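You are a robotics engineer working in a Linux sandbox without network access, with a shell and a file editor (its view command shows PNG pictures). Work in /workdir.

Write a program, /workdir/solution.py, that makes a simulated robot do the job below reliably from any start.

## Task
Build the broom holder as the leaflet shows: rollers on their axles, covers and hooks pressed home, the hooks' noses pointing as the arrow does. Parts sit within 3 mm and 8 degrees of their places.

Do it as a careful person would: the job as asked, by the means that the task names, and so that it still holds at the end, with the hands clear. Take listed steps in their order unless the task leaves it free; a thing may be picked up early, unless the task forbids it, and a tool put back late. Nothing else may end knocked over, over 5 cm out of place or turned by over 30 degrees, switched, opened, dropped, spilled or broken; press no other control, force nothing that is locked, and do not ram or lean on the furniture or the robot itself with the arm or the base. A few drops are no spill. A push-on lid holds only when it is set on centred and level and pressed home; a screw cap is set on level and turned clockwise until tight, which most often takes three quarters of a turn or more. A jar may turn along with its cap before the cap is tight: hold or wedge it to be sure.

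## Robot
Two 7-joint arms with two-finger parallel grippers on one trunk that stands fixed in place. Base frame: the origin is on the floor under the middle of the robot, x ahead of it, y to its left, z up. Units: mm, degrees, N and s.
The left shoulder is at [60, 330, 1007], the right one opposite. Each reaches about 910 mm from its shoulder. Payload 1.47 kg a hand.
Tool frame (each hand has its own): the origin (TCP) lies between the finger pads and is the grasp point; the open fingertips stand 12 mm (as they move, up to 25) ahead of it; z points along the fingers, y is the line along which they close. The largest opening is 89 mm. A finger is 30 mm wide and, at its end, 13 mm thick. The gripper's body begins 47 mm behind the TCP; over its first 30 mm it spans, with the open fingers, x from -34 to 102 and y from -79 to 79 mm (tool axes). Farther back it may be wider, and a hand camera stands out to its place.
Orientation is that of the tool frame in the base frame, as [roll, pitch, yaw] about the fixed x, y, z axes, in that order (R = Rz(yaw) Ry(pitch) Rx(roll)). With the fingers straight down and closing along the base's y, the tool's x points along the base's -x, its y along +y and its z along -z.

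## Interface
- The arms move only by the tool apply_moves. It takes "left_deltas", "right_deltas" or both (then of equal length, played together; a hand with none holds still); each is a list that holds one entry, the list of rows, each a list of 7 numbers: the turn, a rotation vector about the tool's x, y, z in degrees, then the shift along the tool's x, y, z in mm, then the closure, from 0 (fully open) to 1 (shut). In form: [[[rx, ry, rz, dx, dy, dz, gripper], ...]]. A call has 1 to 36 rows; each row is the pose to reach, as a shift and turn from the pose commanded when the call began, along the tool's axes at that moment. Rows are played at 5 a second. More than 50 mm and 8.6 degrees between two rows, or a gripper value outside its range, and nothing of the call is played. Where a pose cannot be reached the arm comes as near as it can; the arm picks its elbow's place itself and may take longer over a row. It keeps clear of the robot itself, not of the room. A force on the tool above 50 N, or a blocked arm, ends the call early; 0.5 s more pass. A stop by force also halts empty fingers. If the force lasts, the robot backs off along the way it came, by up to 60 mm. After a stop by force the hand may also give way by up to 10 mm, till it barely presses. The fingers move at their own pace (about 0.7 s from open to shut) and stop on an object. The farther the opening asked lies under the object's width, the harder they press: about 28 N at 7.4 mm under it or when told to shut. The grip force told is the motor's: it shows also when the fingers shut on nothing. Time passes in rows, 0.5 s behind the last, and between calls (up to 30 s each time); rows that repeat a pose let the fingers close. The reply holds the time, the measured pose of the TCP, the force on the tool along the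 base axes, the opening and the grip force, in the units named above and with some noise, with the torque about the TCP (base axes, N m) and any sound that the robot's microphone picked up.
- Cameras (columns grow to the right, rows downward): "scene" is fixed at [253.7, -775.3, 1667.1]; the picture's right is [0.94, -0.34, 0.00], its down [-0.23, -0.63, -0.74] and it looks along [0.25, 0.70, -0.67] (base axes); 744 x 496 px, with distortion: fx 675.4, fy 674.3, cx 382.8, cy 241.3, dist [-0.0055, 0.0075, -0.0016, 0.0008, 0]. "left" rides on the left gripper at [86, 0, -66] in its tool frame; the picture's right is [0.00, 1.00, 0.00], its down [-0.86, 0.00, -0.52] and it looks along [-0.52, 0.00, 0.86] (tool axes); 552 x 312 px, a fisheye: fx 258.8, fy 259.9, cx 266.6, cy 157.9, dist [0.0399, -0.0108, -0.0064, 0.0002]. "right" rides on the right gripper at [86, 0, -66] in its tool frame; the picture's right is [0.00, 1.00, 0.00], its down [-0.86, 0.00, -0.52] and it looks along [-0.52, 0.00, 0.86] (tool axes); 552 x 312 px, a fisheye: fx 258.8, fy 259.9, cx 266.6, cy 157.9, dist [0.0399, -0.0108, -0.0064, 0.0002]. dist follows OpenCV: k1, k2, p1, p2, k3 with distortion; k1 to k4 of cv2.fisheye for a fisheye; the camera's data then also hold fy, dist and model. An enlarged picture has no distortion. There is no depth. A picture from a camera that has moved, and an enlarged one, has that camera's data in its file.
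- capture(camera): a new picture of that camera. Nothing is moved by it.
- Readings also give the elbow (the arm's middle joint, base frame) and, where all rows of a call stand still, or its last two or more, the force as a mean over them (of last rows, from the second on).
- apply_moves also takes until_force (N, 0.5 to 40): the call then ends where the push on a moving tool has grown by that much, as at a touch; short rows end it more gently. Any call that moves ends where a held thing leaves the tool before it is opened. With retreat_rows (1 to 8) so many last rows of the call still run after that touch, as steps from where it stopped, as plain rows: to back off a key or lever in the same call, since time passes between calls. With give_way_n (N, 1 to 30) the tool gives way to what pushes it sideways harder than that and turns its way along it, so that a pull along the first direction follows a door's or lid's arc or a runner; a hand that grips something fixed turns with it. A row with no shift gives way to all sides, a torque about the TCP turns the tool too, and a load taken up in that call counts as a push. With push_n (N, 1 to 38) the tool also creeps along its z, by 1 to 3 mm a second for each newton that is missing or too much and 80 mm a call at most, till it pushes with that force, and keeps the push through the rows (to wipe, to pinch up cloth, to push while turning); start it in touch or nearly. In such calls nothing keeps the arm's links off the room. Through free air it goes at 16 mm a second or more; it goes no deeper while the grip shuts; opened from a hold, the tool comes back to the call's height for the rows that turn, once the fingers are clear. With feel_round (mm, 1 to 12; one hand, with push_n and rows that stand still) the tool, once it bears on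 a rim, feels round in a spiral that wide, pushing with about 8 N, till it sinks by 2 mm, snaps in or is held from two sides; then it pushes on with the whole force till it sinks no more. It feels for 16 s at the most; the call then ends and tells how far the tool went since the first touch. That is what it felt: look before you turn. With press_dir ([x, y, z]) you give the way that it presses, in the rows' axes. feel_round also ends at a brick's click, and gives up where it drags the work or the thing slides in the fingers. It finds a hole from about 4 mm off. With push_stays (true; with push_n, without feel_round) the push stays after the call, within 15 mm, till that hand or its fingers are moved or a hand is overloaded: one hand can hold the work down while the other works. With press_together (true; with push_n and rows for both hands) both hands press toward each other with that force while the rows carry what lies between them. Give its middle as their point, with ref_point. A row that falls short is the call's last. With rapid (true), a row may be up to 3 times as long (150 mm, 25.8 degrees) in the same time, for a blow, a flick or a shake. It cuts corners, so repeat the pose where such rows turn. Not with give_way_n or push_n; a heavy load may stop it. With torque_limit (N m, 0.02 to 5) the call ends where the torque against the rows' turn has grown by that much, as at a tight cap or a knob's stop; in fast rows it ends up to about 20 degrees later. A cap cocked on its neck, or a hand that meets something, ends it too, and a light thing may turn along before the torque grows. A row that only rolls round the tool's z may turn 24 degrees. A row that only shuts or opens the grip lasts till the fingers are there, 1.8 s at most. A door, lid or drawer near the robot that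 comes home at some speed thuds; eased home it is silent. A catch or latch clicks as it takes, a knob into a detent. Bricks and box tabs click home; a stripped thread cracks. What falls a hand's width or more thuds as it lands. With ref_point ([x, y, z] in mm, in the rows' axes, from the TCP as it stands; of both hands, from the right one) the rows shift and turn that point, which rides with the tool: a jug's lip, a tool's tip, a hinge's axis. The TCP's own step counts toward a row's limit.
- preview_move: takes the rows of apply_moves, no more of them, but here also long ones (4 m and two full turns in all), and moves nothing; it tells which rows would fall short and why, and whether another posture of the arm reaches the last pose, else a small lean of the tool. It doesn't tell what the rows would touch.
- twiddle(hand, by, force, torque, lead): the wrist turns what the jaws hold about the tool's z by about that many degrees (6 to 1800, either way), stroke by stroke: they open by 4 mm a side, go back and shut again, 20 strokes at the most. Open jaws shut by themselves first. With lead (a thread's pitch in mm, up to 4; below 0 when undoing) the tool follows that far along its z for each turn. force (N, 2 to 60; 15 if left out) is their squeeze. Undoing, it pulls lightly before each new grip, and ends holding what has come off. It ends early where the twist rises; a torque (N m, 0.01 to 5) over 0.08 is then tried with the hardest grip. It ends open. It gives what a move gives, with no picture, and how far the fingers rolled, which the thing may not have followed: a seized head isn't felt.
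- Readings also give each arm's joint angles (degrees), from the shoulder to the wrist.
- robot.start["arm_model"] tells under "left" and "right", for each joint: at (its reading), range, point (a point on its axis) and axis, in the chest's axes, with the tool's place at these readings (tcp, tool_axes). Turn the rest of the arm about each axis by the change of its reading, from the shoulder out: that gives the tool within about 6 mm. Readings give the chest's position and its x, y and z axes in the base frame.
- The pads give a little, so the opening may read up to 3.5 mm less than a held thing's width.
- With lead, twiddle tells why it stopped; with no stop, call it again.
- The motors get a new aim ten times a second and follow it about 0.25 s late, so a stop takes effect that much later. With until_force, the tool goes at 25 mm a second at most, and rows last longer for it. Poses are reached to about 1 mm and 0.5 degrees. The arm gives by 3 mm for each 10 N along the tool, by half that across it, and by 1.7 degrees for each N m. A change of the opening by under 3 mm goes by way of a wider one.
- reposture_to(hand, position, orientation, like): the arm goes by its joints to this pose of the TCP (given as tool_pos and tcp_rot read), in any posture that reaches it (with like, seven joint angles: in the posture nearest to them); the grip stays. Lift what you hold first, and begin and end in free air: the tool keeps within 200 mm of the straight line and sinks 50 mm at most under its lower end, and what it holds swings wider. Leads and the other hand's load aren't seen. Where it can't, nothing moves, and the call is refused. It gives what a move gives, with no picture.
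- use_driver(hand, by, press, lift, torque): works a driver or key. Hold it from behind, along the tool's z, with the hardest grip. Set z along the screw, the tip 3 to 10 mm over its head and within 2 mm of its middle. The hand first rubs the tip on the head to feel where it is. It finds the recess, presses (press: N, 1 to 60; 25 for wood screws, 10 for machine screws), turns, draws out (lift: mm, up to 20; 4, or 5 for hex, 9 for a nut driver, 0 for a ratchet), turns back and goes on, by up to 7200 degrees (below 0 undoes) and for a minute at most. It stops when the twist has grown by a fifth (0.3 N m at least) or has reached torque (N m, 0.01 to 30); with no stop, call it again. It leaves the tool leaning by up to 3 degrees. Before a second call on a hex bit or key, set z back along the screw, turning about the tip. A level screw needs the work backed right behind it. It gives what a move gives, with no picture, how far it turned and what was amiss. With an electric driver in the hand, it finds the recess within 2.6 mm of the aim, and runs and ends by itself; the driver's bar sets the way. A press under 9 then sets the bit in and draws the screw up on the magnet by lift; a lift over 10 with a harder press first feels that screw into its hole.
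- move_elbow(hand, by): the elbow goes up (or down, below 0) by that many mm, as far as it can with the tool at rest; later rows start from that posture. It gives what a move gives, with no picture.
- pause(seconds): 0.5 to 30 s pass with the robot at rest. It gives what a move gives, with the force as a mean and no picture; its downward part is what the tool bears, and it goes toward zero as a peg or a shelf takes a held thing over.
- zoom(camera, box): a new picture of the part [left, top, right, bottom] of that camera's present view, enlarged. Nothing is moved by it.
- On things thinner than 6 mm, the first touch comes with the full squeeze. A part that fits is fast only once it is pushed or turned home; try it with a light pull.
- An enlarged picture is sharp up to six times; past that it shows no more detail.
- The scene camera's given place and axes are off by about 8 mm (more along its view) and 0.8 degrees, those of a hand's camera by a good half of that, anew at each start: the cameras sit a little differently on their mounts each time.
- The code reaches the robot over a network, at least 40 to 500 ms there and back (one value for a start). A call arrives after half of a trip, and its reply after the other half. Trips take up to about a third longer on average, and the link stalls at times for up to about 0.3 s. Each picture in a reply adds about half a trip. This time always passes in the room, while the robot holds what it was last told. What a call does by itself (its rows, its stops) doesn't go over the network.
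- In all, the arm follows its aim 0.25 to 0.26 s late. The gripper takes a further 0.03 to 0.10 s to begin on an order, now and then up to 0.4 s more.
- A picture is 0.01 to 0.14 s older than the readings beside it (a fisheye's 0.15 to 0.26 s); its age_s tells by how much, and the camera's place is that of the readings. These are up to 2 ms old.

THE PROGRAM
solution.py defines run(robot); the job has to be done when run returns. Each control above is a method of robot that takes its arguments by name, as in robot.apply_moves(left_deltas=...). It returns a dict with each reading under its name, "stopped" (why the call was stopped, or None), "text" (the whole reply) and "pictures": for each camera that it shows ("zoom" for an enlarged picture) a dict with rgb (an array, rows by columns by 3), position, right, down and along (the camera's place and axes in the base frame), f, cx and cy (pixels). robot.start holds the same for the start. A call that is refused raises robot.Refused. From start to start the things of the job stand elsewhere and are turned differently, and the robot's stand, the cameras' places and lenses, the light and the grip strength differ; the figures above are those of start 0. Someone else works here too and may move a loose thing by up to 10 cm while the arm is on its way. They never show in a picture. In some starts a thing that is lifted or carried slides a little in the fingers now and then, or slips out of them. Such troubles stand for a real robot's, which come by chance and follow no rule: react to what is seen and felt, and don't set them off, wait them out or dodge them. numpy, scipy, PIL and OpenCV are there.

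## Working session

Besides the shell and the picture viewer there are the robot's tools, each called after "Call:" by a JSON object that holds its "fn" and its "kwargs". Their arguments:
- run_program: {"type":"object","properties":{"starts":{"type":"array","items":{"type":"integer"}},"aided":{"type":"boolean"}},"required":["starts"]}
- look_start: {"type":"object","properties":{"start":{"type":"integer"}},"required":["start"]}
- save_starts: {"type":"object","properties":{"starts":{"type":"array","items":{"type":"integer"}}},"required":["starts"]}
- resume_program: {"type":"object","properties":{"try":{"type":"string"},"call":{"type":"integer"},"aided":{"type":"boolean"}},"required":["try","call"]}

Start 0 reads:
clock: 0.0
left_tool_pos: [406.3, 221.5, 1089.0]
left_tcp_rot: [-180.0, 0.0, -180.0]
left_force: [-0.2, 0.5, 0.2]
left_torque: [0.0, 0.03, -0.02]
left_grip_width: 88.7
left_gripper_force: 0.1
left_joint angles: [36.6, -23.2, -15.1, 118.7, -5.9, 83.8, -156.8]
left_elbow: [15.3, 382.8, 1295.7]
right_tool_pos: [457.6, -659.3, 1028.2]
right_tcp_rot: [180.0, 0.0, -180.0]
right_force: [0.2, 1.2, 0.2]
right_torque: [0.0, 0.0, -0.02]
right_grip_width: 88.8
right_gripper_force: 0.0
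right_joint angles: [-12.1, 8.3, -29.8, 98.0, 4.3, 74.8, 137.3]
right_elbow: [140.3, -371.1, 1289.4]
chest position: [0.1, -0.1, 1006.9]
chest axes: [[1.0, -0.0002, 0.0], [0.0002, 1.0, 0.0], [0.0, 0.0, 1.0]]
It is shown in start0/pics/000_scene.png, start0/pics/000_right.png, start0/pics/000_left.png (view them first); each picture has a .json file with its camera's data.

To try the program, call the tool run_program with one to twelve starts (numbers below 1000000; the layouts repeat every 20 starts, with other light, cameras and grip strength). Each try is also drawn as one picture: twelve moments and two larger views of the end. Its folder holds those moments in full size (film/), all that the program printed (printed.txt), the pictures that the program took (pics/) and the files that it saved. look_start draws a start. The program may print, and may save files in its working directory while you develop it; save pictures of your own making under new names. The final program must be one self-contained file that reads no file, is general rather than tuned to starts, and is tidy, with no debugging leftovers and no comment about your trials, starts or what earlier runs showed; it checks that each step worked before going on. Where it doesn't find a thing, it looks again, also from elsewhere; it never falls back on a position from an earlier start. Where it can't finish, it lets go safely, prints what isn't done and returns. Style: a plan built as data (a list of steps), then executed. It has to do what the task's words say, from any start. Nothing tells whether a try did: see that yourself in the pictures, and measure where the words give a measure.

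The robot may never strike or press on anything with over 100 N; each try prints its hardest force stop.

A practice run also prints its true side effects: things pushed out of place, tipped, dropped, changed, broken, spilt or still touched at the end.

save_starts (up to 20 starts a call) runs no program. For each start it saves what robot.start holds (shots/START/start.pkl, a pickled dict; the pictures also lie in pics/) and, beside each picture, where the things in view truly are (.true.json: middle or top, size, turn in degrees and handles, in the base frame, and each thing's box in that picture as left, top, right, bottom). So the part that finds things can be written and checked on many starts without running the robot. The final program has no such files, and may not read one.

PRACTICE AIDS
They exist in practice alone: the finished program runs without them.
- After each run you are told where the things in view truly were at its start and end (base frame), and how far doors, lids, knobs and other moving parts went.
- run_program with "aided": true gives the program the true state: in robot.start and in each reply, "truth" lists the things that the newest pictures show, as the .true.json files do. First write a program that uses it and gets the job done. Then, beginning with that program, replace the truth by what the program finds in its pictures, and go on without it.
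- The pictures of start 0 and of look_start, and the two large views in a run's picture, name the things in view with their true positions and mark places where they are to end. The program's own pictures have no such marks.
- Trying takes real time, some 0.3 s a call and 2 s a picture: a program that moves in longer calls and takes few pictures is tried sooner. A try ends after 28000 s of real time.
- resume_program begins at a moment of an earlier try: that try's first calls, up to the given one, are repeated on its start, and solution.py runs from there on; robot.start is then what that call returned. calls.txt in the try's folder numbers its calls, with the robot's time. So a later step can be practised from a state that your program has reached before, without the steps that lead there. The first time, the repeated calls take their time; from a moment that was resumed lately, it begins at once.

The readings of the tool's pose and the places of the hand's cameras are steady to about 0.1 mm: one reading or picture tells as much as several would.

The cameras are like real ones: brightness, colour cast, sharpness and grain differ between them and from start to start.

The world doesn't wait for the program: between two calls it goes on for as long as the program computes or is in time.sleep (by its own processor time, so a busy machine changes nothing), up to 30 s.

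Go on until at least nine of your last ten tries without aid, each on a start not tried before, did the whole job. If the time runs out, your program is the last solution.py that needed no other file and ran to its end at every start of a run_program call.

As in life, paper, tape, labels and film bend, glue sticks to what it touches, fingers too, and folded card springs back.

```bash
cd /workdir; ls -laR . | head -50; cat start0/pics/*.json; nproc; free -g; python3 -c "import cv2, scipy, numpy, sys; print(cv2.__version__, scipy.__version__, numpy.__version__, sys.version)"
```

```text
.:
total 16
drwxr-xr-x  4 agent agent 4096 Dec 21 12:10 .
drwxr-xr-x 22 root  root  4096 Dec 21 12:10 ..
drwxr-xr-x  2 agent agent 4096 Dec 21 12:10 pics
drwxr-xr-x  3 agent agent 4096 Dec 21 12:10 start0

./pics:
total 8
drwxr-xr-x 2 agent agent 4096 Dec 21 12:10 .
drwxr-xr-x 4 agent agent 4096 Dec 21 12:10 ..

./start0:
total 12
drwxr-xr-x 3 agent agent 4096 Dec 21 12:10 .
drwxr-xr-x 4 agent agent 4096 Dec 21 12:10 ..
drwxr-xr-x 2 agent agent 4096 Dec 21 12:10 pics

./start0/pics:
total 968
drwxr-xr-x 2 agent agent   4096 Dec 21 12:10 .
drwxr-xr-x 3 agent agent   4096 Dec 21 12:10 ..
-rw-r--r-- 1 agent agent    266 Jan  1  1970 000_left.json
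-rw-r--r-- 1 agent agent 252249 Jan  1  1970 000_left.png
-rw-r--r-- 1 agent agent    272 Jan  1  1970 000_right.json
-rw-r--r-- 1 agent agent 237205 Jan  1  1970 000_right.png
-rw-r--r-- 1 agent agent    272 Jan  1  1970 000_scene.json
-rw-r--r-- 1 agent agent 475617 Jan  1  1970 000_scene.png
{"position": [319.7, 221.7, 1155.3], "right": [0.0, 1.0, -0.002], "down": [0.8567, 0.001, 0.5159], "along": [0.5159, -0.0017, -0.8567], "f": 258.8, "cx": 266.6, "cy": 157.9, "fy": 259.9, "dist": [0.0399, -0.0108, -0.0064, 0.0002], "model": "fisheye", "age_s": 0.204}{"position": [372.0, -659.5, 1094.1], "right": [-0.0004, 1.0, -0.0021], "down": [0.8564, 0.0015, 0.5164], "along": [0.5164, -0.0016, -0.8564], "f": 258.8, "cx": 266.6, "cy": 157.9, "fy": 259.9, "dist": [0.0399, -0.0108, -0.0064, 0.0002], "model": "fisheye", "age_s": 0.22}{"position": [253.7, -775.3, 1667.1], "right": [0.941, -0.3385, 0.0], "down": [-0.2262, -0.6288, -0.744], "along": [0.2518, 0.7001, -0.6682], "f": 675.4, "cx": 382.8, "cy": 241.3, "fy": 674.3, "dist": [-0.0055, 0.0075, -0.0016, 0.0008, 0], "model": "radial", "age_s": 0.1}2
               total        used        free      shared  buff/cache   available
Mem:               3           0           3           0           0           3
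Swap:              0           0           0
4.12.0 1.16.1 2.3.5 3.13.15 (main, Aug  5 2026, 12:25:43) [GCC 15.3.0]
```

View /workdir/start0/pics/000_scene.png

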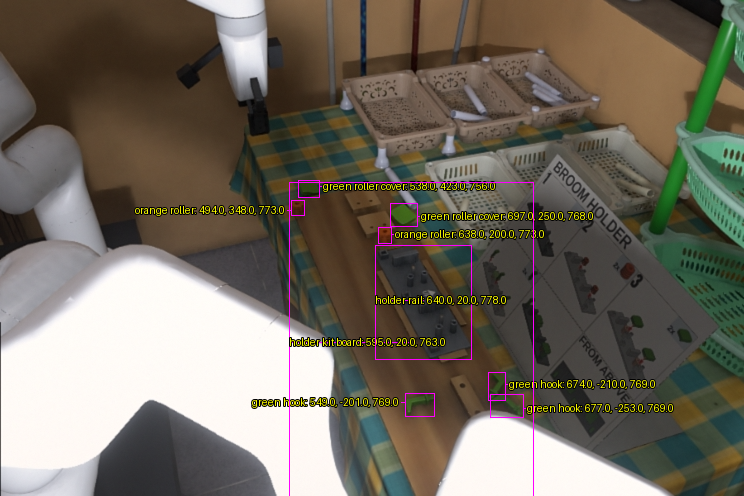

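View /workdir/start0/pics/000_right.png

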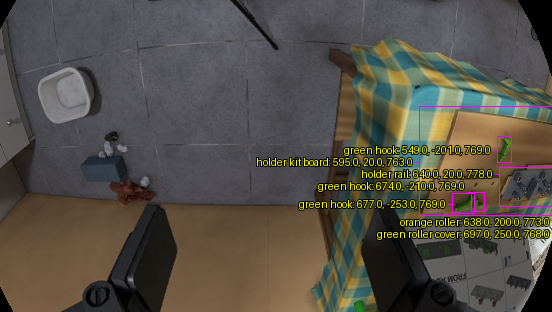

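View /workdir/start0/pics/000_left.png

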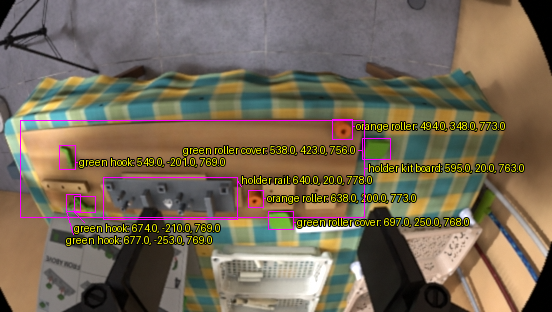

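Call:
{"fn": "save_starts", "kwargs": {"starts": [0,1,2,3,4,5,6,7,8,9,10,11,12,13,14,15,16,17,18,19]}}

```text
shots/0: start.pkl, pics/000_scene.true.json, pics/000_right.true.json, pics/000_left.true.json
shots/1: start.pkl, pics/000_scene.true.json, pics/000_right.true.json, pics/000_left.true.json
shots/2: start.pkl, pics/000_scene.true.json, pics/000_right.true.json, pics/000_left.true.json
shots/3: start.pkl, pics/000_scene.true.json, pics/000_right.true.json, pics/000_left.true.json
shots/4: start.pkl, pics/000_scene.true.json, pics/000_right.true.json, pics/000_left.true.json
shots/5: start.pkl, pics/000_scene.true.json, pics/000_right.true.json, pics/000_left.true.json
shots/6: start.pkl, pics/000_scene.true.json, pics/000_right.true.json, pics/000_left.true.json
shots/7: start.pkl, pics/000_scene.true.json, pics/000_right.true.json, pics/000_left.true.json
shots/8: start.pkl, pics/000_scene.true.json, pics/000_right.true.json, pics/000_left.true.json
shots/9: start.pkl, pics/000_scene.true.json, pics/000_right.true.json, pics/000_left.true.json
shots/10: start.pkl, pics/000_scene.true.json, pics/000_right.true.json, pics/000_left.true.json
shots/11: start.pkl, pics/000_scene.true.json, pics/000_right.true.json, pics/000_left.true.json
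shots/12: start.pkl, pics/000_scene.true.json, pics/000_right.true.json, pics/000_left.true.json
shots/13: start.pkl, pics/000_scene.true.json, pics/000_right.true.json, pics/000_left.true.json
shots/14: start.pkl, pics/000_scene.true.json, pics/000_right.true.json, pics/000_left.true.json
shots/15: start.pkl, pics/000_scene.true.json, pics/000_right.true.json, pics/000_left.true.json
shots/16: start.pkl, pics/000_scene.true.json, pics/000_right.true.json, pics/000_left.true.json
shots/17: start.pkl, pics/000_scene.true.json, pics/000_right.true.json, pics/000_left.true.json
shots/18: start.pkl, pics/000_scene.true.json, pics/000_right.true.json, pics/000_left.true.json
shots/19: start.pkl, pics/000_scene.true.json, pics/000_right.true.json, pics/000_left.true.json
```

```bash
cd /workdir; ls -R shots/0; cat shots/0/pics/000_scene.true.json; echo; python3 -c "
import pickle
d=pickle.load(open('shots/0/start.pkl','rb'))
for k,v in d.items():
    if k=='pictures':
        for c,p in v.items(): print(c,{a:(b if a!='rgb' else b.shape) for a,b in p.items()})
    else: print(k,':',v)
"
```

```text
shots/0:
pics
start.pkl

shots/0/pics:
000_left.json
000_left.png
000_left.true.json
000_right.json
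000_right.png
000_right.true.json
000_scene.json
000_scene.png
000_scene.true.json
{"time_s": 0.0, "things": [{"name": "orange roller", "centre": [494.0, 348.0, 773.0], "size": [25.0, 25.0, 22.0], "yaw": -32.0, "tilt": 0, "foot_top_z": [762.0, 784.0], "box": [291, 200, 304, 215]}, {"name": "orange roller", "centre": [638.0, 200.0, 773.0], "size": [25.0, 25.0, 22.0], "yaw": -74.0, "tilt": 0, "foot_top_z": [762.0, 784.0], "box": [378, 227, 391, 243]}, {"name": "green roller cover", "centre": [697.0, 250.0, 768.0], "size": [41.0, 46.0, 19.0], "yaw": 17.0, "tilt": 12, "foot_top_z": [752.0, 784.0], "box": [390, 203, 417, 226]}, {"name": "green roller cover", "centre": [538.0, 423.0, 756.0], "size": [41.0, 46.0, 19.0], "yaw": 177.0, "tilt": 17, "foot_top_z": [741.0, 771.0], "box": [298, 180, 319, 197]}, {"name": "green hook", "centre": [549.0, -201.0, 769.0], "size": [14.0, 28.0, 49.0], "yaw": -8.0, "tilt": 92, "foot_top_z": [761.0, 776.0], "box": [405, 393, 434, 416]}, {"name": "green hook", "centre": [674.0, -210.0, 769.0], "size": [14.0, 28.0, 49.0], "yaw": -146.0, "tilt": 92, "foot_top_z": [761.0, 776.0], "box": [488, 372, 505, 400]}, {"name": "green hook", "centre": [677.0, -253.0, 769.0], "size": [14.0, 28.0, 49.0], "yaw": -72.0, "tilt": 92, "foot_top_z": [761.0, 776.0], "box": [490, 394, 523, 417]}, {"name": "holder kit board", "centre": [595.0, 20.0, 763.0], "size": [740.0, 220.0, 26.0], "yaw": -90.0, "tilt": 0, "foot_top_z": [750.0, 776.0], "box": [289, 182, 533, 498]}, {"name": "holder rail", "centre": [640.0, 20.0, 778.0], "size": [280.0, 80.0, 32.0], "yaw": -90.0, "tilt": 0, "foot_top_z": [762.0, 794.0], "box": [375, 245, 471, 359]}]}
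stopped : None
text : clock: 0.0
left_tool_pos: [406.3, 221.5, 1089.0]
left_tcp_rot: [-180.0, 0.0, -180.0]
left_force: [-0.2, 0.5, 0.2]
left_torque: [0.0, 0.03, -0.02]
left_grip_width: 88.7
left_gripper_force: 0.1
left_joint angles: [36.6, -23.2, -15.1, 118.7, -5.9, 83.8, -156.8]
left_elbow: [15.3, 382.8, 1295.7]
right_tool_pos: [457.6, -659.3, 1028.2]
right_tcp_rot: [180.0, 0.0, -180.0]
right_force: [0.2, 1.2, 0.2]
right_torque: [0.0, 0.0, -0.02]
right_grip_width: 88.8
right_gripper_force: 0.0
right_joint angles: [-12.1, 8.3, -29.8, 98.0, 4.3, 74.8, 137.3]
right_elbow: [140.3, -371.1, 1289.4]
chest position: [0.1, -0.1, 1006.9]
chest axes: [[1.0, -0.0002, 0.0], [0.0002, 1.0, 0.0], [0.0, 0.0, 1.0]]
clock : 0.0
left_tool_pos : [406.3, 221.5, 1089.0]
left_tcp_rot : [-180.0, 0.0, -180.0]
left_force : [-0.2, 0.5, 0.2]
left_torque : [0.0, 0.03, -0.02]
left_grip_width : 88.7
left_gripper_force : 0.1
left_joint angles : [36.6, -23.2, -15.1, 118.7, -5.9, 83.8, -156.8]
left_elbow : [15.3, 382.8, 1295.7]
right_tool_pos : [457.6, -659.3, 1028.2]
right_tcp_rot : [180.0, 0.0, -180.0]
right_force : [0.2, 1.2, 0.2]
right_torque : [0.0, 0.0, -0.02]
right_grip_width : 88.8
right_gripper_force : 0.0
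right_joint angles : [-12.1, 8.3, -29.8, 98.0, 4.3, 74.8, 137.3]
right_elbow : [140.3, -371.1, 1289.4]
chest position : [0.1, -0.1, 1006.9]
chest axes : [[1.0, -0.0002, 0.0], [0.0002, 1.0, 0.0], [0.0, 0.0, 1.0]]
scene {'position': array([ 253.7, -775.3, 1667.1]), 'right': array([ 0.941 , -0.3385,  0.    ]), 'down': array([-0.2262, -0.6288, -0.744 ]), 'along': array([ 0.2518,  0.7001, -0.6682]), 'f': 675.4, 'cx': 382.8, 'cy': 241.3, 'fy': 674.3, 'dist': array([-0.0055,  0.0075, -0.0016,  0.0008,  0.    ]), 'model': 'radial', 'age_s': 0.1, 'rgb': (496, 744, 3)}
right {'position': array([ 372. , -659.5, 1094.1]), 'right': array([-4.0e-04,  1.0e+00, -2.1e-03]), 'down': array([0.8564, 0.0015, 0.5164]), 'along': array([ 0.5164, -0.0016, -0.8564]), 'f': 258.8, 'cx': 266.6, 'cy': 157.9, 'fy': 259.9, 'dist': array([ 0.0399, -0.0108, -0.0064,  0.0002]), 'model': 'fisheye', 'age_s': 0.22, 'rgb': (312, 552, 3)}
left {'position': array([ 319.7,  221.7, 1155.3]), 'right': array([ 0.   ,  1.   , -0.002]), 'down': array([0.8567, 0.001 , 0.5159]), 'along': array([ 0.5159, -0.0017, -0.8567]), 'f': 258.8, 'cx': 266.6, 'cy': 157.9, 'fy': 259.9, 'dist': array([ 0.0399, -0.0108, -0.0064,  0.0002]), 'model': 'fisheye', 'age_s': 0.204, 'rgb': (312, 552, 3)}
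arm_model : {'left': {'at': [36.56, -23.2, -15.11, 118.73, -5.93, 83.78, -156.75], 'range': [[-175.0, 175.0], [-116.0, 118.0], [-175.0, 175.0], [-3.0, 181.0], [-175.0, 175.0], [-95.0, 178.0], [-175.0, 175.0]], 'point': [[60.0, 330.0, 0.0], [60.0, 330.0, 0.0], [-32.7, 398.7, 269.3], [12.9, 382.0, 289.3], [336.5, 251.6, 328.8], [336.5, 251.6, 328.8], [406.3, 221.5, 231.8]], 'axis': [[0.0, 0.0, -1.0], [0.5956, 0.8033, 0.0], [0.3164, -0.2346, -0.9192], [0.3826, 0.9182, -0.1027], [-0.9133, 0.3926, 0.1084], [0.395, 0.9187, 0.0], [0.0001, 0.0, 1.0]], 'slides': [False, False, False, False, False, False, False], 'tcp': [406.3, 221.5, 82.0], 'tool_axes': [[-1.0, 0.0003, 0.0001], [0.0003, 1.0, 0.0], [-0.0001, 0.0, -1.0]]}, 'right': {'at': [-12.11, 8.34, -29.75, 98.0, 4.28, 74.79, 137.28], 'range': [[-175.0, 175.0], [-116.0, 118.0], [-175.0, 175.0], [-3.0, 181.0], [-175.0, 175.0], [-95.0, 178.0], [-175.0, 175.0]], 'point': [[60.0, -330.0, 0.0], [60.0, -330.0, 0.0], [101.5, -338.9, 289.9], [140.2, -373.8, 283.3], [401.8, -607.6, 268.0], [401.8, -607.6, 268.0], [457.6, -659.1, 171.1]], 'axis': [[0.0, 0.0, 1.0], [0.2097, 0.9778, 0.0], [0.1418, -0.0304, 0.9894], [0.6622, 0.7459, -0.072], [0.7089, -0.6547, -0.2623], [0.6784, 0.7347, 0.0], [0.0001, -0.0001, -1.0]], 'slides': [False, False, False, False, False, False, False], 'tcp': [457.7, -659.2, 21.3], 'tool_axes': [[-1.0, 0.0001, -0.0001], [0.0001, 1.0, 0.0], [0.0001, -0.0001, -1.0]]}}
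```

```bash
cd /workdir; python3 -c "
import json,pickle
for s in range(20):
    d=pickle.load(open(f'shots/{s}/start.pkl','rb'))
    th={}
    for c in ['scene','left','right']:
        for t in json.load(open(f'shots/{s}/pics/000_{c}.true.json'))['things']:
            th[(t['name'],tuple(t['centre']))]=t
    print('---',s,d['left_tool_pos'],d['left_tcp_rot'],d['right_tool_pos'],d['right_tcp_rot'],d['chest position'],d['pictures']['scene']['position'])
    for t in sorted(th.values(),key=lambda t:t['name']): print('   ',t['name'],t['centre'],t['size'],t['yaw'],t['tilt'],t['foot_top_z'], [ (k,t[k]) for k in t if k not in ('name','centre','size','yaw','tilt','foot_top_z','box')])
"
python3 -c "
import pickle,cv2,numpy as np
ims=[pickle.load(open(f'/workdir/shots/{s}/start.pkl','rb'))['pictures']['scene']['rgb'] for s in range(20)]
for k in range(0,20,4):
    m=np.vstack([np.hstack(ims[k:k+2]),np.hstack(ims[k+2:k+4])])
    cv2.imwrite(f'/tmp/scene_{k}.png',m[...,::-1])
"
```

```text
--- 0 [406.3, 221.5, 1089.0] [-180.0, 0.0, -180.0] [457.6, -659.3, 1028.2] [180.0, 0.0, -180.0] [0.1, -0.1, 1006.9] [ 253.7 -775.3 1667.1]
    green hook [549.0, -201.0, 769.0] [14.0, 28.0, 49.0] -8.0 92 [761.0, 776.0] []
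    green hook [674.0, -210.0, 769.0] [14.0, 28.0, 49.0] -146.0 92 [761.0, 776.0] []
    green hook [677.0, -253.0, 769.0] [14.0, 28.0, 49.0] -72.0 92 [761.0, 776.0] []
    green roller cover [697.0, 250.0, 768.0] [41.0, 46.0, 19.0] 17.0 12 [752.0, 784.0] []
    green roller cover [538.0, 423.0, 756.0] [41.0, 46.0, 19.0] 177.0 17 [741.0, 771.0] []
    holder kit board [595.0, 20.0, 763.0] [740.0, 220.0, 26.0] -90.0 0 [750.0, 776.0] []
    holder rail [640.0, 20.0, 778.0] [280.0, 80.0, 32.0] -90.0 0 [762.0, 794.0] []
    orange roller [494.0, 348.0, 773.0] [25.0, 25.0, 22.0] -32.0 0 [762.0, 784.0] []
    orange roller [638.0, 200.0, 773.0] [25.0, 25.0, 22.0] -74.0 0 [762.0, 784.0] []
--- 1 [338.5, 617.8, 1063.7] [180.0, 0.0, -180.0] [447.0, -119.9, 1055.2] [-180.0, 0.0, 180.0] [0.1, -0.1, 1007.2] [ 265.4  332.6 1864.5]
    green hook [558.0, -197.0, 769.0] [14.0, 28.0, 49.0] 34.0 92 [761.0, 776.0] []
    green hook [614.0, -31.0, 769.0] [14.0, 28.0, 49.0] 88.0 92 [761.0, 776.0] []
    green hook [719.0, -315.0, 769.0] [14.0, 28.0, 49.0] -123.0 92 [761.0, 776.0] []
    green roller cover [533.0, 287.0, 763.0] [41.0, 46.0, 19.0] -68.0 28 [740.0, 786.0] []
    green roller cover [558.0, 417.0, 756.0] [41.0, 46.0, 19.0] 146.0 17 [741.0, 771.0] []
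    holder kit board [645.0, 20.0, 763.0] [740.0, 220.0, 26.0] -90.0 0 [750.0, 776.0] []
    holder rail [690.0, 20.0, 778.0] [280.0, 80.0, 32.0] -90.0 0 [762.0, 794.0] []
    orange roller [738.0, 372.0, 773.0] [25.0, 25.0, 22.0] -179.0 0 [762.0, 784.0] []
    orange roller [722.0, 286.0, 773.0] [25.0, 25.0, 22.0] -119.0 0 [762.0, 784.0] []
--- 2 [433.6, 438.7, 1086.7] [-180.0, 0.0, -180.0] [387.5, -55.5, 1080.5] [180.0, 0.0, -180.0] [0.1, -0.1, 1007.1] [ 103.6 -739.1 1694.6]
    green hook [536.0, 98.0, 769.0] [14.0, 28.0, 49.0] -132.0 91 [761.0, 776.0] []
    green hook [738.0, -175.0, 769.0] [14.0, 28.0, 49.0] -29.0 92 [761.0, 776.0] []
    green hook [613.0, -67.0, 769.0] [14.0, 28.0, 49.0] -133.0 92 [761.0, 776.0] []
    green roller cover [538.0, 464.0, 768.0] [41.0, 46.0, 19.0] -148.0 12 [752.0, 784.0] []
    green roller cover [792.0, 353.0, 765.0] [41.0, 46.0, 19.0] -55.0 34 [740.0, 790.0] []
    orange roller [623.0, 295.0, 773.0] [25.0, 25.0, 22.0] 72.0 0 [762.0, 784.0] []
    orange roller [771.0, 260.0, 766.0] [25.0, 25.0, 22.0] -103.0 32 [750.0, 782.0] []
--- 3 [421.7, 190.5, 1009.3] [180.0, 0.0, -180.0] [449.9, -108.3, 1012.5] [180.0, 0.0, 180.0] [0.1, 0.2, 1007.0] [ 223.7 -731.5 1222.2]
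    green hook [654.0, -285.0, 769.0] [14.0, 28.0, 49.0] 67.0 92 [761.0, 776.0] []
    green hook [575.0, -57.0, 771.0] [14.0, 28.0, 49.0] -29.0 98 [761.0, 781.0] []
    green hook [512.0, -54.0, 769.0] [14.0, 28.0, 49.0] 124.0 92 [761.0, 776.0] []
    green roller cover [644.0, 455.0, 763.0] [41.0, 46.0, 19.0] -18.0 28 [740.0, 786.0] []
    green roller cover [553.0, 321.0, 768.0] [41.0, 46.0, 19.0] -43.0 17 [753.0, 783.0] []
    holder kit board [595.0, 70.0, 763.0] [740.0, 220.0, 26.0] -90.0 0 [750.0, 776.0] []
    holder leaflet [838.0, -134.0, 883.0] [420.0, 193.0, 265.0] -87.0 0 [750.0, 1015.0] []
    holder rail [640.0, 70.0, 778.0] [280.0, 80.0, 32.0] -90.0 0 [762.0, 794.0] []
    orange roller [536.0, 133.0, 773.0] [25.0, 25.0, 22.0] -20.0 0 [762.0, 784.0] []
    orange roller [523.0, 425.0, 773.0] [25.0, 25.0, 22.0] -21.0 0 [762.0, 784.0] []
--- 4 [458.6, 215.8, 1008.8] [180.0, 0.0, -180.0] [371.8, -122.8, 1105.9] [180.0, 0.0, 180.0] [-0.0, -0.0, 1007.0] [ 428.8 -705.3 1537.9]
    bell foot [732.0, 421.0, 781.0] [37.0, 37.0, 63.0] -91.0 0 [750.0, 813.0] []
    green hook [584.0, -361.0, 769.0] [14.0, 28.0, 49.0] -43.0 92 [761.0, 776.0] []
    green hook [672.0, -335.0, 769.0] [14.0, 28.0, 49.0] 146.0 92 [761.0, 776.0] []
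    green hook [526.0, -105.0, 769.0] [14.0, 28.0, 49.0] 64.0 92 [761.0, 776.0] []
    green roller cover [683.0, 253.0, 773.0] [41.0, 46.0, 19.0] -94.0 24 [752.0, 794.0] []
    green roller cover [525.0, 107.0, 768.0] [41.0, 46.0, 19.0] 90.0 17 [753.0, 783.0] []
    holder kit board [595.0, -30.0, 763.0] [740.0, 220.0, 26.0] -90.0 0 [750.0, 776.0] []
    holder rail [640.0, -30.0, 778.0] [280.0, 80.0, 32.0] -90.0 0 [762.0, 794.0] []
    orange roller [560.0, 335.0, 773.0] [25.0, 25.0, 22.0] -158.0 0 [762.0, 784.0] []
    orange roller [559.0, -2.0, 773.0] [25.0, 25.0, 22.0] 39.0 0 [762.0, 784.0] []
    white post [735.0, 310.0, 759.0] [19.0, 19.0, 146.0] -178.0 90 [748.0, 770.0] []
--- 5 [528.3, 83.3, 1022.0] [180.0, 0.0, -180.0] [388.9, -250.8, 1052.1] [-180.0, 0.0, -180.0] [-0.1, -0.0, 1007.0] [ 405.3 -626.7 1592. ]
    bell foot [732.0, 371.0, 781.0] [37.0, 37.0, 63.0] -91.0 0 [750.0, 813.0] []
    cream foot [835.0, 138.0, 762.0] [20.0, 20.0, 58.0] -28.0 91 [750.0, 774.0] []
    cream foot [841.0, 99.0, 762.0] [20.0, 20.0, 58.0] -69.0 91 [750.0, 774.0] []
    front white basket [876.0, 132.0, 777.0] [275.0, 175.0, 54.0] -93.0 0 [750.0, 804.0] []
    green hook [607.0, -441.0, 769.0] [14.0, 28.0, 49.0] -175.0 92 [761.0, 776.0] []
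    green hook [661.0, -260.0, 769.0] [14.0, 28.0, 49.0] 0.0 92 [761.0, 776.0] []
    green hook [682.0, -307.0, 769.0] [14.0, 28.0, 49.0] 22.0 92 [761.0, 776.0] []
    green roller cover [586.0, 241.0, 773.0] [41.0, 46.0, 19.0] 104.0 5 [761.0, 785.0] []
    green roller cover [611.0, 113.0, 774.0] [41.0, 46.0, 19.0] -56.0 8 [760.0, 788.0] []
    holder kit board [595.0, -80.0, 763.0] [740.0, 220.0, 26.0] -90.0 0 [750.0, 776.0] []
    holder rail [640.0, -80.0, 778.0] [280.0, 80.0, 32.0] -90.0 0 [762.0, 794.0] []
    orange roller [688.0, 100.0, 773.0] [25.0, 25.0, 22.0] -69.0 0 [762.0, 784.0] []
    orange roller [570.0, -40.0, 773.0] [25.0, 25.0, 22.0] -23.0 0 [762.0, 784.0] []
    white post [735.0, 260.0, 759.0] [19.0, 19.0, 146.0] -178.0 90 [748.0, 770.0] []
--- 6 [464.6, 650.3, 1102.3] [-180.0, 0.0, 180.0] [439.3, -266.7, 1085.7] [180.0, 0.0, -180.0] [-0.0, -0.1, 1006.8] [  -8.9  775.9 1412.5]
    green hook [625.0, -191.0, 769.0] [14.0, 28.0, 49.0] -161.0 92 [761.0, 776.0] []
    green hook [542.0, -151.0, 769.0] [14.0, 28.0, 49.0] -151.0 92 [761.0, 776.0] []
    green hook [636.0, -388.0, 769.0] [14.0, 28.0, 49.0] 21.0 92 [761.0, 776.0] []
    green roller cover [783.0, 184.0, 756.0] [41.0, 46.0, 19.0] 102.0 17 [741.0, 771.0] []
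    green roller cover [574.0, 23.0, 768.0] [41.0, 46.0, 19.0] 162.0 17 [753.0, 783.0] []
    orange roller [708.0, 142.0, 773.0] [25.0, 25.0, 22.0] -62.0 0 [762.0, 784.0] []
    orange roller [546.0, -65.0, 773.0] [25.0, 25.0, 22.0] -175.0 0 [762.0, 784.0] []
--- 7 [454.9, 280.2, 1024.9] [-180.0, 0.0, -180.0] [509.5, -97.8, 1020.7] [180.0, 0.0, -180.0] [-0.0, 0.1, 1006.9] [ 244.2 1080.3 1683.6]
    bell foot [732.0, 521.0, 781.0] [37.0, 37.0, 63.0] -91.0 0 [750.0, 813.0] []
    green hook [515.0, -208.0, 769.0] [14.0, 28.0, 49.0] 7.0 92 [761.0, 776.0] []
    green hook [511.0, 59.0, 769.0] [14.0, 28.0, 49.0] -65.0 92 [761.0, 776.0] []
    green hook [680.0, -253.0, 769.0] [14.0, 28.0, 49.0] -73.0 92 [761.0, 776.0] []
    green roller cover [528.0, 468.0, 756.0] [41.0, 46.0, 19.0] 110.0 17 [741.0, 771.0] []
    green roller cover [555.0, 304.0, 768.0] [41.0, 46.0, 19.0] 135.0 17 [753.0, 783.0] []
    holder kit board [595.0, 70.0, 763.0] [740.0, 220.0, 26.0] -90.0 0 [750.0, 776.0] []
    holder leaflet [852.0, -130.0, 883.0] [420.0, 193.0, 265.0] -98.0 0 [750.0, 1015.0] []
    holder rail [640.0, 70.0, 778.0] [280.0, 80.0, 32.0] -90.0 0 [762.0, 794.0] []
    orange roller [638.0, 467.0, 761.0] [25.0, 25.0, 22.0] 6.0 0 [750.0, 772.0] []
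    orange roller [721.0, 286.0, 762.0] [25.0, 25.0, 22.0] -83.0 90 [750.0, 775.0] []
    white post [735.0, 410.0, 759.0] [19.0, 19.0, 146.0] -178.0 90 [748.0, 770.0] []
--- 8 [410.6, 213.7, 1053.9] [-180.0, 0.1, 180.0] [436.5, -153.7, 1061.3] [180.0, 0.0, 180.0] [0.0, -0.1, 1007.0] [ 362.8 -802.6 1395.2]
    green hook [680.0, -275.0, 769.0] [14.0, 28.0, 49.0] 89.0 92 [761.0, 776.0] []
    green hook [557.0, -429.0, 757.0] [14.0, 28.0, 49.0] -99.0 92 [749.0, 764.0] []
    green hook [478.0, -96.0, 765.0] [14.0, 28.0, 49.0] 0.0 68 [746.0, 785.0] []
    green roller cover [571.0, 366.0, 757.0] [41.0, 46.0, 19.0] -46.0 17 [741.0, 773.0] []
    green roller cover [487.0, 343.0, 763.0] [41.0, 46.0, 19.0] 7.0 28 [740.0, 786.0] []
    holder kit board [595.0, -30.0, 763.0] [740.0, 220.0, 26.0] -90.0 0 [750.0, 776.0] []
    holder rail [640.0, -30.0, 778.0] [280.0, 80.0, 32.0] -90.0 0 [762.0, 794.0] []
    orange roller [541.0, 154.0, 773.0] [25.0, 25.0, 22.0] 71.0 0 [762.0, 784.0] []
    orange roller [726.0, 109.0, 762.0] [25.0, 25.0, 22.0] -86.0 90 [745.0, 780.0] []
    white post [735.0, 310.0, 759.0] [19.0, 19.0, 146.0] -178.0 90 [748.0, 770.0] []
--- 9 [423.5, 186.7, 1073.1] [180.0, 0.0, 180.0] [428.2, -175.9, 1048.6] [180.0, 0.1, 179.9] [0.1, 0.0, 1007.0] [ 298.3  689.7 1377.8]
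    green hook [657.0, -100.0, 769.0] [14.0, 28.0, 49.0] -177.0 92 [761.0, 776.0] []
    green hook [779.0, -417.0, 761.0] [14.0, 28.0, 49.0] -19.0 53 [736.0, 787.0] []
    green hook [665.0, -402.0, 768.0] [14.0, 28.0, 49.0] 23.0 90 [761.0, 775.0] []
    green roller cover [634.0, 91.0, 768.0] [41.0, 46.0, 19.0] 172.0 17 [753.0, 783.0] []
    green roller cover [583.0, -52.0, 764.0] [41.0, 46.0, 19.0] -82.0 27 [742.0, 785.0] []
    holder kit board [695.0, -30.0, 763.0] [740.0, 220.0, 26.0] -90.0 0 [750.0, 776.0] []
    holder rail [740.0, -30.0, 778.0] [280.0, 80.0, 32.0] -90.0 0 [762.0, 794.0] []
    orange roller [636.0, 247.0, 773.0] [25.0, 25.0, 22.0] -109.0 0 [762.0, 784.0] []
    orange roller [639.0, 356.0, 766.0] [25.0, 25.0, 22.0] -61.0 29 [748.0, 784.0] []
--- 10 [382.9, 81.2, 1106.0] [-180.0, 0.0, 180.0] [449.7, -228.6, 1094.6] [180.0, 0.0, 180.0] [-0.0, 0.1, 1007.0] [ 292.  -806.  1356.3]
    green hook [510.0, -194.0, 769.0] [14.0, 28.0, 49.0] 82.0 92 [761.0, 776.0] []
    green hook [650.0, -263.0, 769.0] [14.0, 28.0, 49.0] -90.0 92 [761.0, 776.0] []
    green hook [516.0, -368.0, 769.0] [14.0, 28.0, 49.0] 166.0 92 [761.0, 776.0] []
    green roller cover [512.0, 74.0, 768.0] [41.0, 46.0, 19.0] 159.0 17 [753.0, 783.0] []
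    green roller cover [676.0, 64.0, 760.0] [41.0, 46.0, 19.0] 91.0 22 [740.0, 780.0] []
    holder kit board [545.0, -30.0, 763.0] [740.0, 220.0, 26.0] -90.0 0 [750.0, 776.0] []
    holder leaflet [801.0, -236.0, 883.0] [420.0, 193.0, 265.0] -83.0 0 [750.0, 1015.0] []
    holder rail [590.0, -30.0, 778.0] [280.0, 80.0, 32.0] -90.0 0 [762.0, 794.0] []
    orange roller [515.0, 181.0, 773.0] [25.0, 25.0, 22.0] 68.0 0 [762.0, 784.0] []
    orange roller [470.0, -42.0, 773.0] [25.0, 25.0, 22.0] -9.0 0 [762.0, 784.0] []
--- 11 [395.9, 239.6, 1049.3] [-180.0, 0.1, 180.0] [386.2, -66.7, 1099.3] [180.0, 0.0, -180.0] [0.1, 0.2, 1007.0] [ 429.3 -661.9 1379.2]
    green hook [575.0, 90.0, 769.0] [14.0, 28.0, 49.0] 103.0 92 [761.0, 776.0] []
    green hook [564.0, -132.0, 769.0] [14.0, 28.0, 49.0] -13.0 92 [761.0, 776.0] []
    green hook [620.0, -285.0, 757.0] [14.0, 28.0, 49.0] -100.0 92 [749.0, 764.0] []
    green roller cover [610.0, 377.0, 768.0] [41.0, 46.0, 19.0] 172.0 17 [753.0, 783.0] []
    green roller cover [528.0, 463.0, 763.0] [41.0, 46.0, 19.0] -18.0 39 [743.0, 784.0] []
    holder kit board [645.0, 120.0, 763.0] [740.0, 220.0, 26.0] -90.0 0 [750.0, 776.0] []
    holder rail [690.0, 120.0, 778.0] [280.0, 80.0, 32.0] -90.0 0 [762.0, 794.0] []
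    orange roller [622.0, 321.0, 773.0] [25.0, 25.0, 22.0] -179.0 0 [762.0, 784.0] []
    orange roller [664.0, 483.0, 773.0] [25.0, 25.0, 22.0] 86.0 0 [762.0, 784.0] []
--- 12 [433.8, 311.3, 1040.4] [-180.0, 0.0, -180.0] [454.1, -90.7, 1043.4] [-180.0, 0.0, 180.0] [0.0, -0.0, 1007.0] [ 304.9 -591.4 1476.2]
    green hook [579.0, -245.0, 769.0] [14.0, 28.0, 49.0] -157.0 92 [761.0, 776.0] []
    green hook [633.0, -309.0, 774.0] [14.0, 28.0, 49.0] -29.0 0 [750.0, 799.0] []
    green hook [618.0, 10.0, 771.0] [14.0, 28.0, 49.0] 11.0 97 [761.0, 781.0] []
    green roller cover [745.0, 453.0, 761.0] [41.0, 46.0, 19.0] 46.0 5 [749.0, 774.0] []
    green roller cover [779.0, 189.0, 761.0] [41.0, 46.0, 19.0] 35.0 4 [749.0, 772.0] []
    holder kit board [645.0, 70.0, 763.0] [740.0, 220.0, 26.0] -90.0 0 [750.0, 776.0] []
    holder rail [690.0, 70.0, 778.0] [280.0, 80.0, 32.0] -90.0 0 [762.0, 794.0] []
    orange roller [634.0, 243.0, 773.0] [25.0, 25.0, 22.0] 87.0 0 [762.0, 784.0] []
    orange roller [630.0, 347.0, 773.0] [25.0, 25.0, 22.0] 171.0 0 [762.0, 784.0] []
--- 13 [451.1, 103.9, 1046.8] [180.0, 0.0, 180.0] [561.4, -244.4, 1001.1] [-180.0, 0.0, 180.0] [-0.1, -0.0, 1007.0] [ 393.4 -935.4 1120.4]
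    green hook [531.0, -207.0, 769.0] [14.0, 28.0, 49.0] -174.0 92 [761.0, 776.0] []
    green hook [497.0, -230.0, 769.0] [14.0, 28.0, 49.0] 0.0 92 [761.0, 777.0] []
    green hook [699.0, -245.0, 769.0] [14.0, 28.0, 49.0] -73.0 92 [761.0, 776.0] []
    green roller cover [690.0, 94.0, 768.0] [41.0, 46.0, 19.0] -89.0 17 [753.0, 783.0] []
    green roller cover [481.0, 235.0, 763.0] [41.0, 46.0, 19.0] -9.0 39 [743.0, 784.0] []
    holder kit board [595.0, -80.0, 763.0] [740.0, 220.0, 26.0] -90.0 0 [750.0, 776.0] []
    holder leaflet [843.0, -266.0, 883.0] [420.0, 193.0, 265.0] -87.0 0 [750.0, 1015.0] []
    holder rail [640.0, -80.0, 778.0] [280.0, 80.0, 32.0] -90.0 0 [762.0, 794.0] []
    orange roller [496.0, 142.0, 773.0] [25.0, 25.0, 22.0] -180.0 0 [762.0, 784.0] []
    orange roller [613.0, 308.0, 761.0] [25.0, 25.0, 22.0] 28.0 0 [750.0, 772.0] []
    white post [735.0, 260.0, 759.0] [19.0, 19.0, 146.0] -178.0 90 [748.0, 770.0] []
--- 14 [396.0, 239.2, 1053.8] [180.0, 0.1, -180.0] [486.3, -96.0, 1103.0] [-180.0, 0.0, 180.0] [-0.1, -0.0, 1007.0] [ 178.8 -592.9 1430.6]
    green hook [527.0, -59.0, 769.0] [14.0, 28.0, 49.0] 15.0 92 [761.0, 776.0] []
    green hook [571.0, -89.0, 769.0] [14.0, 28.0, 49.0] -1.0 92 [761.0, 776.0] []
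    green hook [531.0, -275.0, 769.0] [14.0, 28.0, 49.0] 100.0 92 [761.0, 776.0] []
    green roller cover [482.0, 221.0, 763.0] [41.0, 46.0, 19.0] -74.0 29 [740.0, 785.0] []
    green roller cover [485.0, 416.0, 763.0] [41.0, 46.0, 19.0] -3.0 39 [743.0, 784.0] []
    holder kit board [595.0, 70.0, 763.0] [740.0, 220.0, 26.0] -90.0 0 [750.0, 776.0] []
    holder leaflet [842.0, -122.0, 883.0] [420.0, 193.0, 265.0] -92.0 0 [750.0, 1015.0] []
    holder rail [640.0, 70.0, 778.0] [280.0, 80.0, 32.0] -90.0 0 [762.0, 794.0] []
    orange roller [595.0, 466.0, 761.0] [25.0, 25.0, 22.0] -177.0 0 [750.0, 772.0] []
    orange roller [525.0, 476.0, 761.0] [25.0, 25.0, 22.0] 177.0 0 [750.0, 772.0] []
--- 15 [430.9, 168.5, 1007.3] [180.0, 0.0, 180.0] [461.5, -288.5, 1027.5] [180.0, 0.0, -180.0] [-0.0, -0.1, 1007.0] [  112.  -1006.7  2155.7]
    green hook [778.0, -347.0, 768.0] [14.0, 28.0, 49.0] -87.0 68 [746.0, 790.0] []
    green hook [672.0, -244.0, 769.0] [14.0, 28.0, 49.0] -49.0 92 [761.0, 776.0] []
    green hook [662.0, -327.0, 769.0] [14.0, 28.0, 49.0] -11.0 92 [761.0, 776.0] []
    green roller cover [592.0, 325.0, 766.0] [41.0, 46.0, 19.0] -95.0 25 [747.0, 785.0] []
    green roller cover [609.0, 24.0, 768.0] [41.0, 46.0, 19.0] -167.0 17 [753.0, 783.0] []
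    holder kit board [695.0, -30.0, 763.0] [740.0, 220.0, 26.0] -90.0 0 [750.0, 776.0] []
    holder rail [740.0, -30.0, 778.0] [280.0, 80.0, 32.0] -90.0 0 [762.0, 794.0] []
    orange roller [663.0, -40.0, 773.0] [25.0, 25.0, 22.0] -166.0 0 [762.0, 784.0] []
    orange roller [635.0, 257.0, 773.0] [25.0, 25.0, 22.0] 46.0 0 [762.0, 784.0] []
--- 16 [456.6, 75.3, 1020.2] [180.0, 0.0, 180.0] [556.1, -330.9, 1021.1] [180.0, 0.1, 179.9] [-0.0, 0.1, 1006.8] [ 141.  -849.5 1255. ]
    bell foot [682.0, 371.0, 781.0] [37.0, 37.0, 63.0] -91.0 0 [750.0, 813.0] []
    cream foot [785.0, 138.0, 762.0] [20.0, 20.0, 58.0] -28.0 91 [750.0, 774.0] []
    cream foot [791.0, 100.0, 762.0] [20.0, 20.0, 58.0] -69.0 91 [750.0, 774.0] []
    front white basket [825.0, 132.0, 777.0] [275.0, 175.0, 54.0] -93.0 0 [750.0, 804.0] []
    green hook [482.0, -340.0, 769.0] [14.0, 28.0, 49.0] -52.0 92 [761.0, 776.0] []
    green hook [612.0, -323.0, 769.0] [14.0, 28.0, 49.0] -126.0 92 [761.0, 776.0] []
    green hook [531.0, -442.0, 769.0] [14.0, 28.0, 49.0] 90.0 92 [760.0, 777.0] []
    green roller cover [457.0, 62.0, 768.0] [41.0, 46.0, 19.0] 143.0 17 [753.0, 783.0] []
    green roller cover [470.0, 180.0, 768.0] [41.0, 46.0, 19.0] 172.0 17 [753.0, 783.0] []
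    holder kit board [545.0, -80.0, 763.0] [740.0, 220.0, 26.0] -90.0 0 [750.0, 776.0] []
    holder leaflet [819.0, -268.0, 883.0] [420.0, 193.0, 265.0] -88.0 0 [750.0, 1015.0] []
    holder rail [590.0, -80.0, 778.0] [280.0, 80.0, 32.0] -90.0 0 [762.0, 794.0] []
    orange roller [506.0, 319.0, 762.0] [25.0, 25.0, 22.0] -173.0 90 [745.0, 780.0] []
    orange roller [443.0, -173.0, 773.0] [25.0, 25.0, 22.0] 36.0 0 [762.0, 784.0] []
    white post [685.0, 260.0, 759.0] [19.0, 19.0, 146.0] -178.0 90 [748.0, 770.0] []
--- 17 [411.6, 211.6, 1045.8] [-180.0, 0.1, 180.0] [382.8, -82.3, 1099.5] [-180.0, 0.0, -180.0] [-0.0, 0.0, 1007.1] [ 324.1  805.8 1386.3]
    green hook [465.0, -47.0, 769.0] [14.0, 28.0, 49.0] -112.0 92 [761.0, 776.0] []
    green hook [525.0, -271.0, 769.0] [14.0, 28.0, 49.0] 144.0 92 [761.0, 776.0] []
    green hook [521.0, -104.0, 769.0] [14.0, 28.0, 49.0] 91.0 92 [761.0, 776.0] []
    green roller cover [498.0, 393.0, 768.0] [41.0, 46.0, 19.0] 40.0 17 [753.0, 783.0] []
    green roller cover [672.0, 369.0, 770.0] [41.0, 46.0, 19.0] -154.0 5 [758.0, 782.0] []
    holder kit board [545.0, 70.0, 763.0] [740.0, 220.0, 26.0] -90.0 0 [750.0, 776.0] []
    holder rail [590.0, 70.0, 778.0] [280.0, 80.0, 32.0] -90.0 0 [762.0, 794.0] []
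    orange roller [462.0, 107.0, 773.0] [25.0, 25.0, 22.0] 39.0 0 [762.0, 784.0] []
    orange roller [465.0, 323.0, 773.0] [25.0, 25.0, 22.0] -95.0 0 [762.0, 784.0] []
    white post [685.0, 410.0, 759.0] [19.0, 19.0, 146.0] -178.0 90 [749.0, 770.0] []
--- 18 [376.4, 269.8, 1110.0] [180.0, 0.0, 180.0] [368.8, -132.0, 1074.9] [-180.0, 0.0, -180.0] [-0.0, 0.0, 1006.9] [ 362.2 -528.2 1498.6]
    green hook [589.0, -140.0, 769.0] [14.0, 28.0, 49.0] 19.0 92 [761.0, 776.0] []
    green hook [554.0, -64.0, 769.0] [14.0, 28.0, 49.0] 115.0 92 [761.0, 776.0] []
    green hook [597.0, -206.0, 769.0] [14.0, 28.0, 49.0] -65.0 92 [761.0, 776.0] []
    green roller cover [736.0, 326.0, 768.0] [41.0, 46.0, 19.0] 174.0 18 [753.0, 784.0] []
    green roller cover [543.0, 175.0, 766.0] [41.0, 46.0, 19.0] 99.0 26 [746.0, 786.0] []
    orange roller [622.0, 392.0, 773.0] [25.0, 25.0, 22.0] -54.0 0 [762.0, 784.0] []
    orange roller [589.0, 82.0, 773.0] [25.0, 25.0, 22.0] -53.0 0 [762.0, 784.0] []
--- 19 [407.2, 220.6, 1059.2] [-180.0, 0.1, 180.0] [377.7, -102.8, 1099.6] [-180.0, 0.0, 180.0] [-0.1, -0.0, 1007.0] [ 416.5 -617.7 1521.6]
    green hook [555.0, -226.0, 769.0] [14.0, 28.0, 49.0] 30.0 92 [761.0, 776.0] []
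    green hook [557.0, 63.0, 769.0] [14.0, 28.0, 49.0] -100.0 92 [761.0, 776.0] []
    green hook [582.0, -157.0, 769.0] [14.0, 28.0, 49.0] 25.0 92 [761.0, 776.0] []
    green roller cover [481.0, 316.0, 762.0] [41.0, 46.0, 19.0] 167.0 9 [749.0, 775.0] []
    green roller cover [506.0, 442.0, 763.0] [41.0, 46.0, 19.0] -17.0 29 [740.0, 785.0] []
    holder kit board [595.0, 70.0, 763.0] [740.0, 220.0, 26.0] -90.0 0 [750.0, 776.0] []
    holder rail [640.0, 70.0, 778.0] [280.0, 80.0, 32.0] -90.0 0 [762.0, 794.0] []
    orange roller [535.0, 195.0, 773.0] [25.0, 25.0, 22.0] -161.0 0 [762.0, 784.0] []
    orange roller [496.0, 12.0, 773.0] [25.0, 25.0, 22.0] 45.0 0 [762.0, 784.0] []
```

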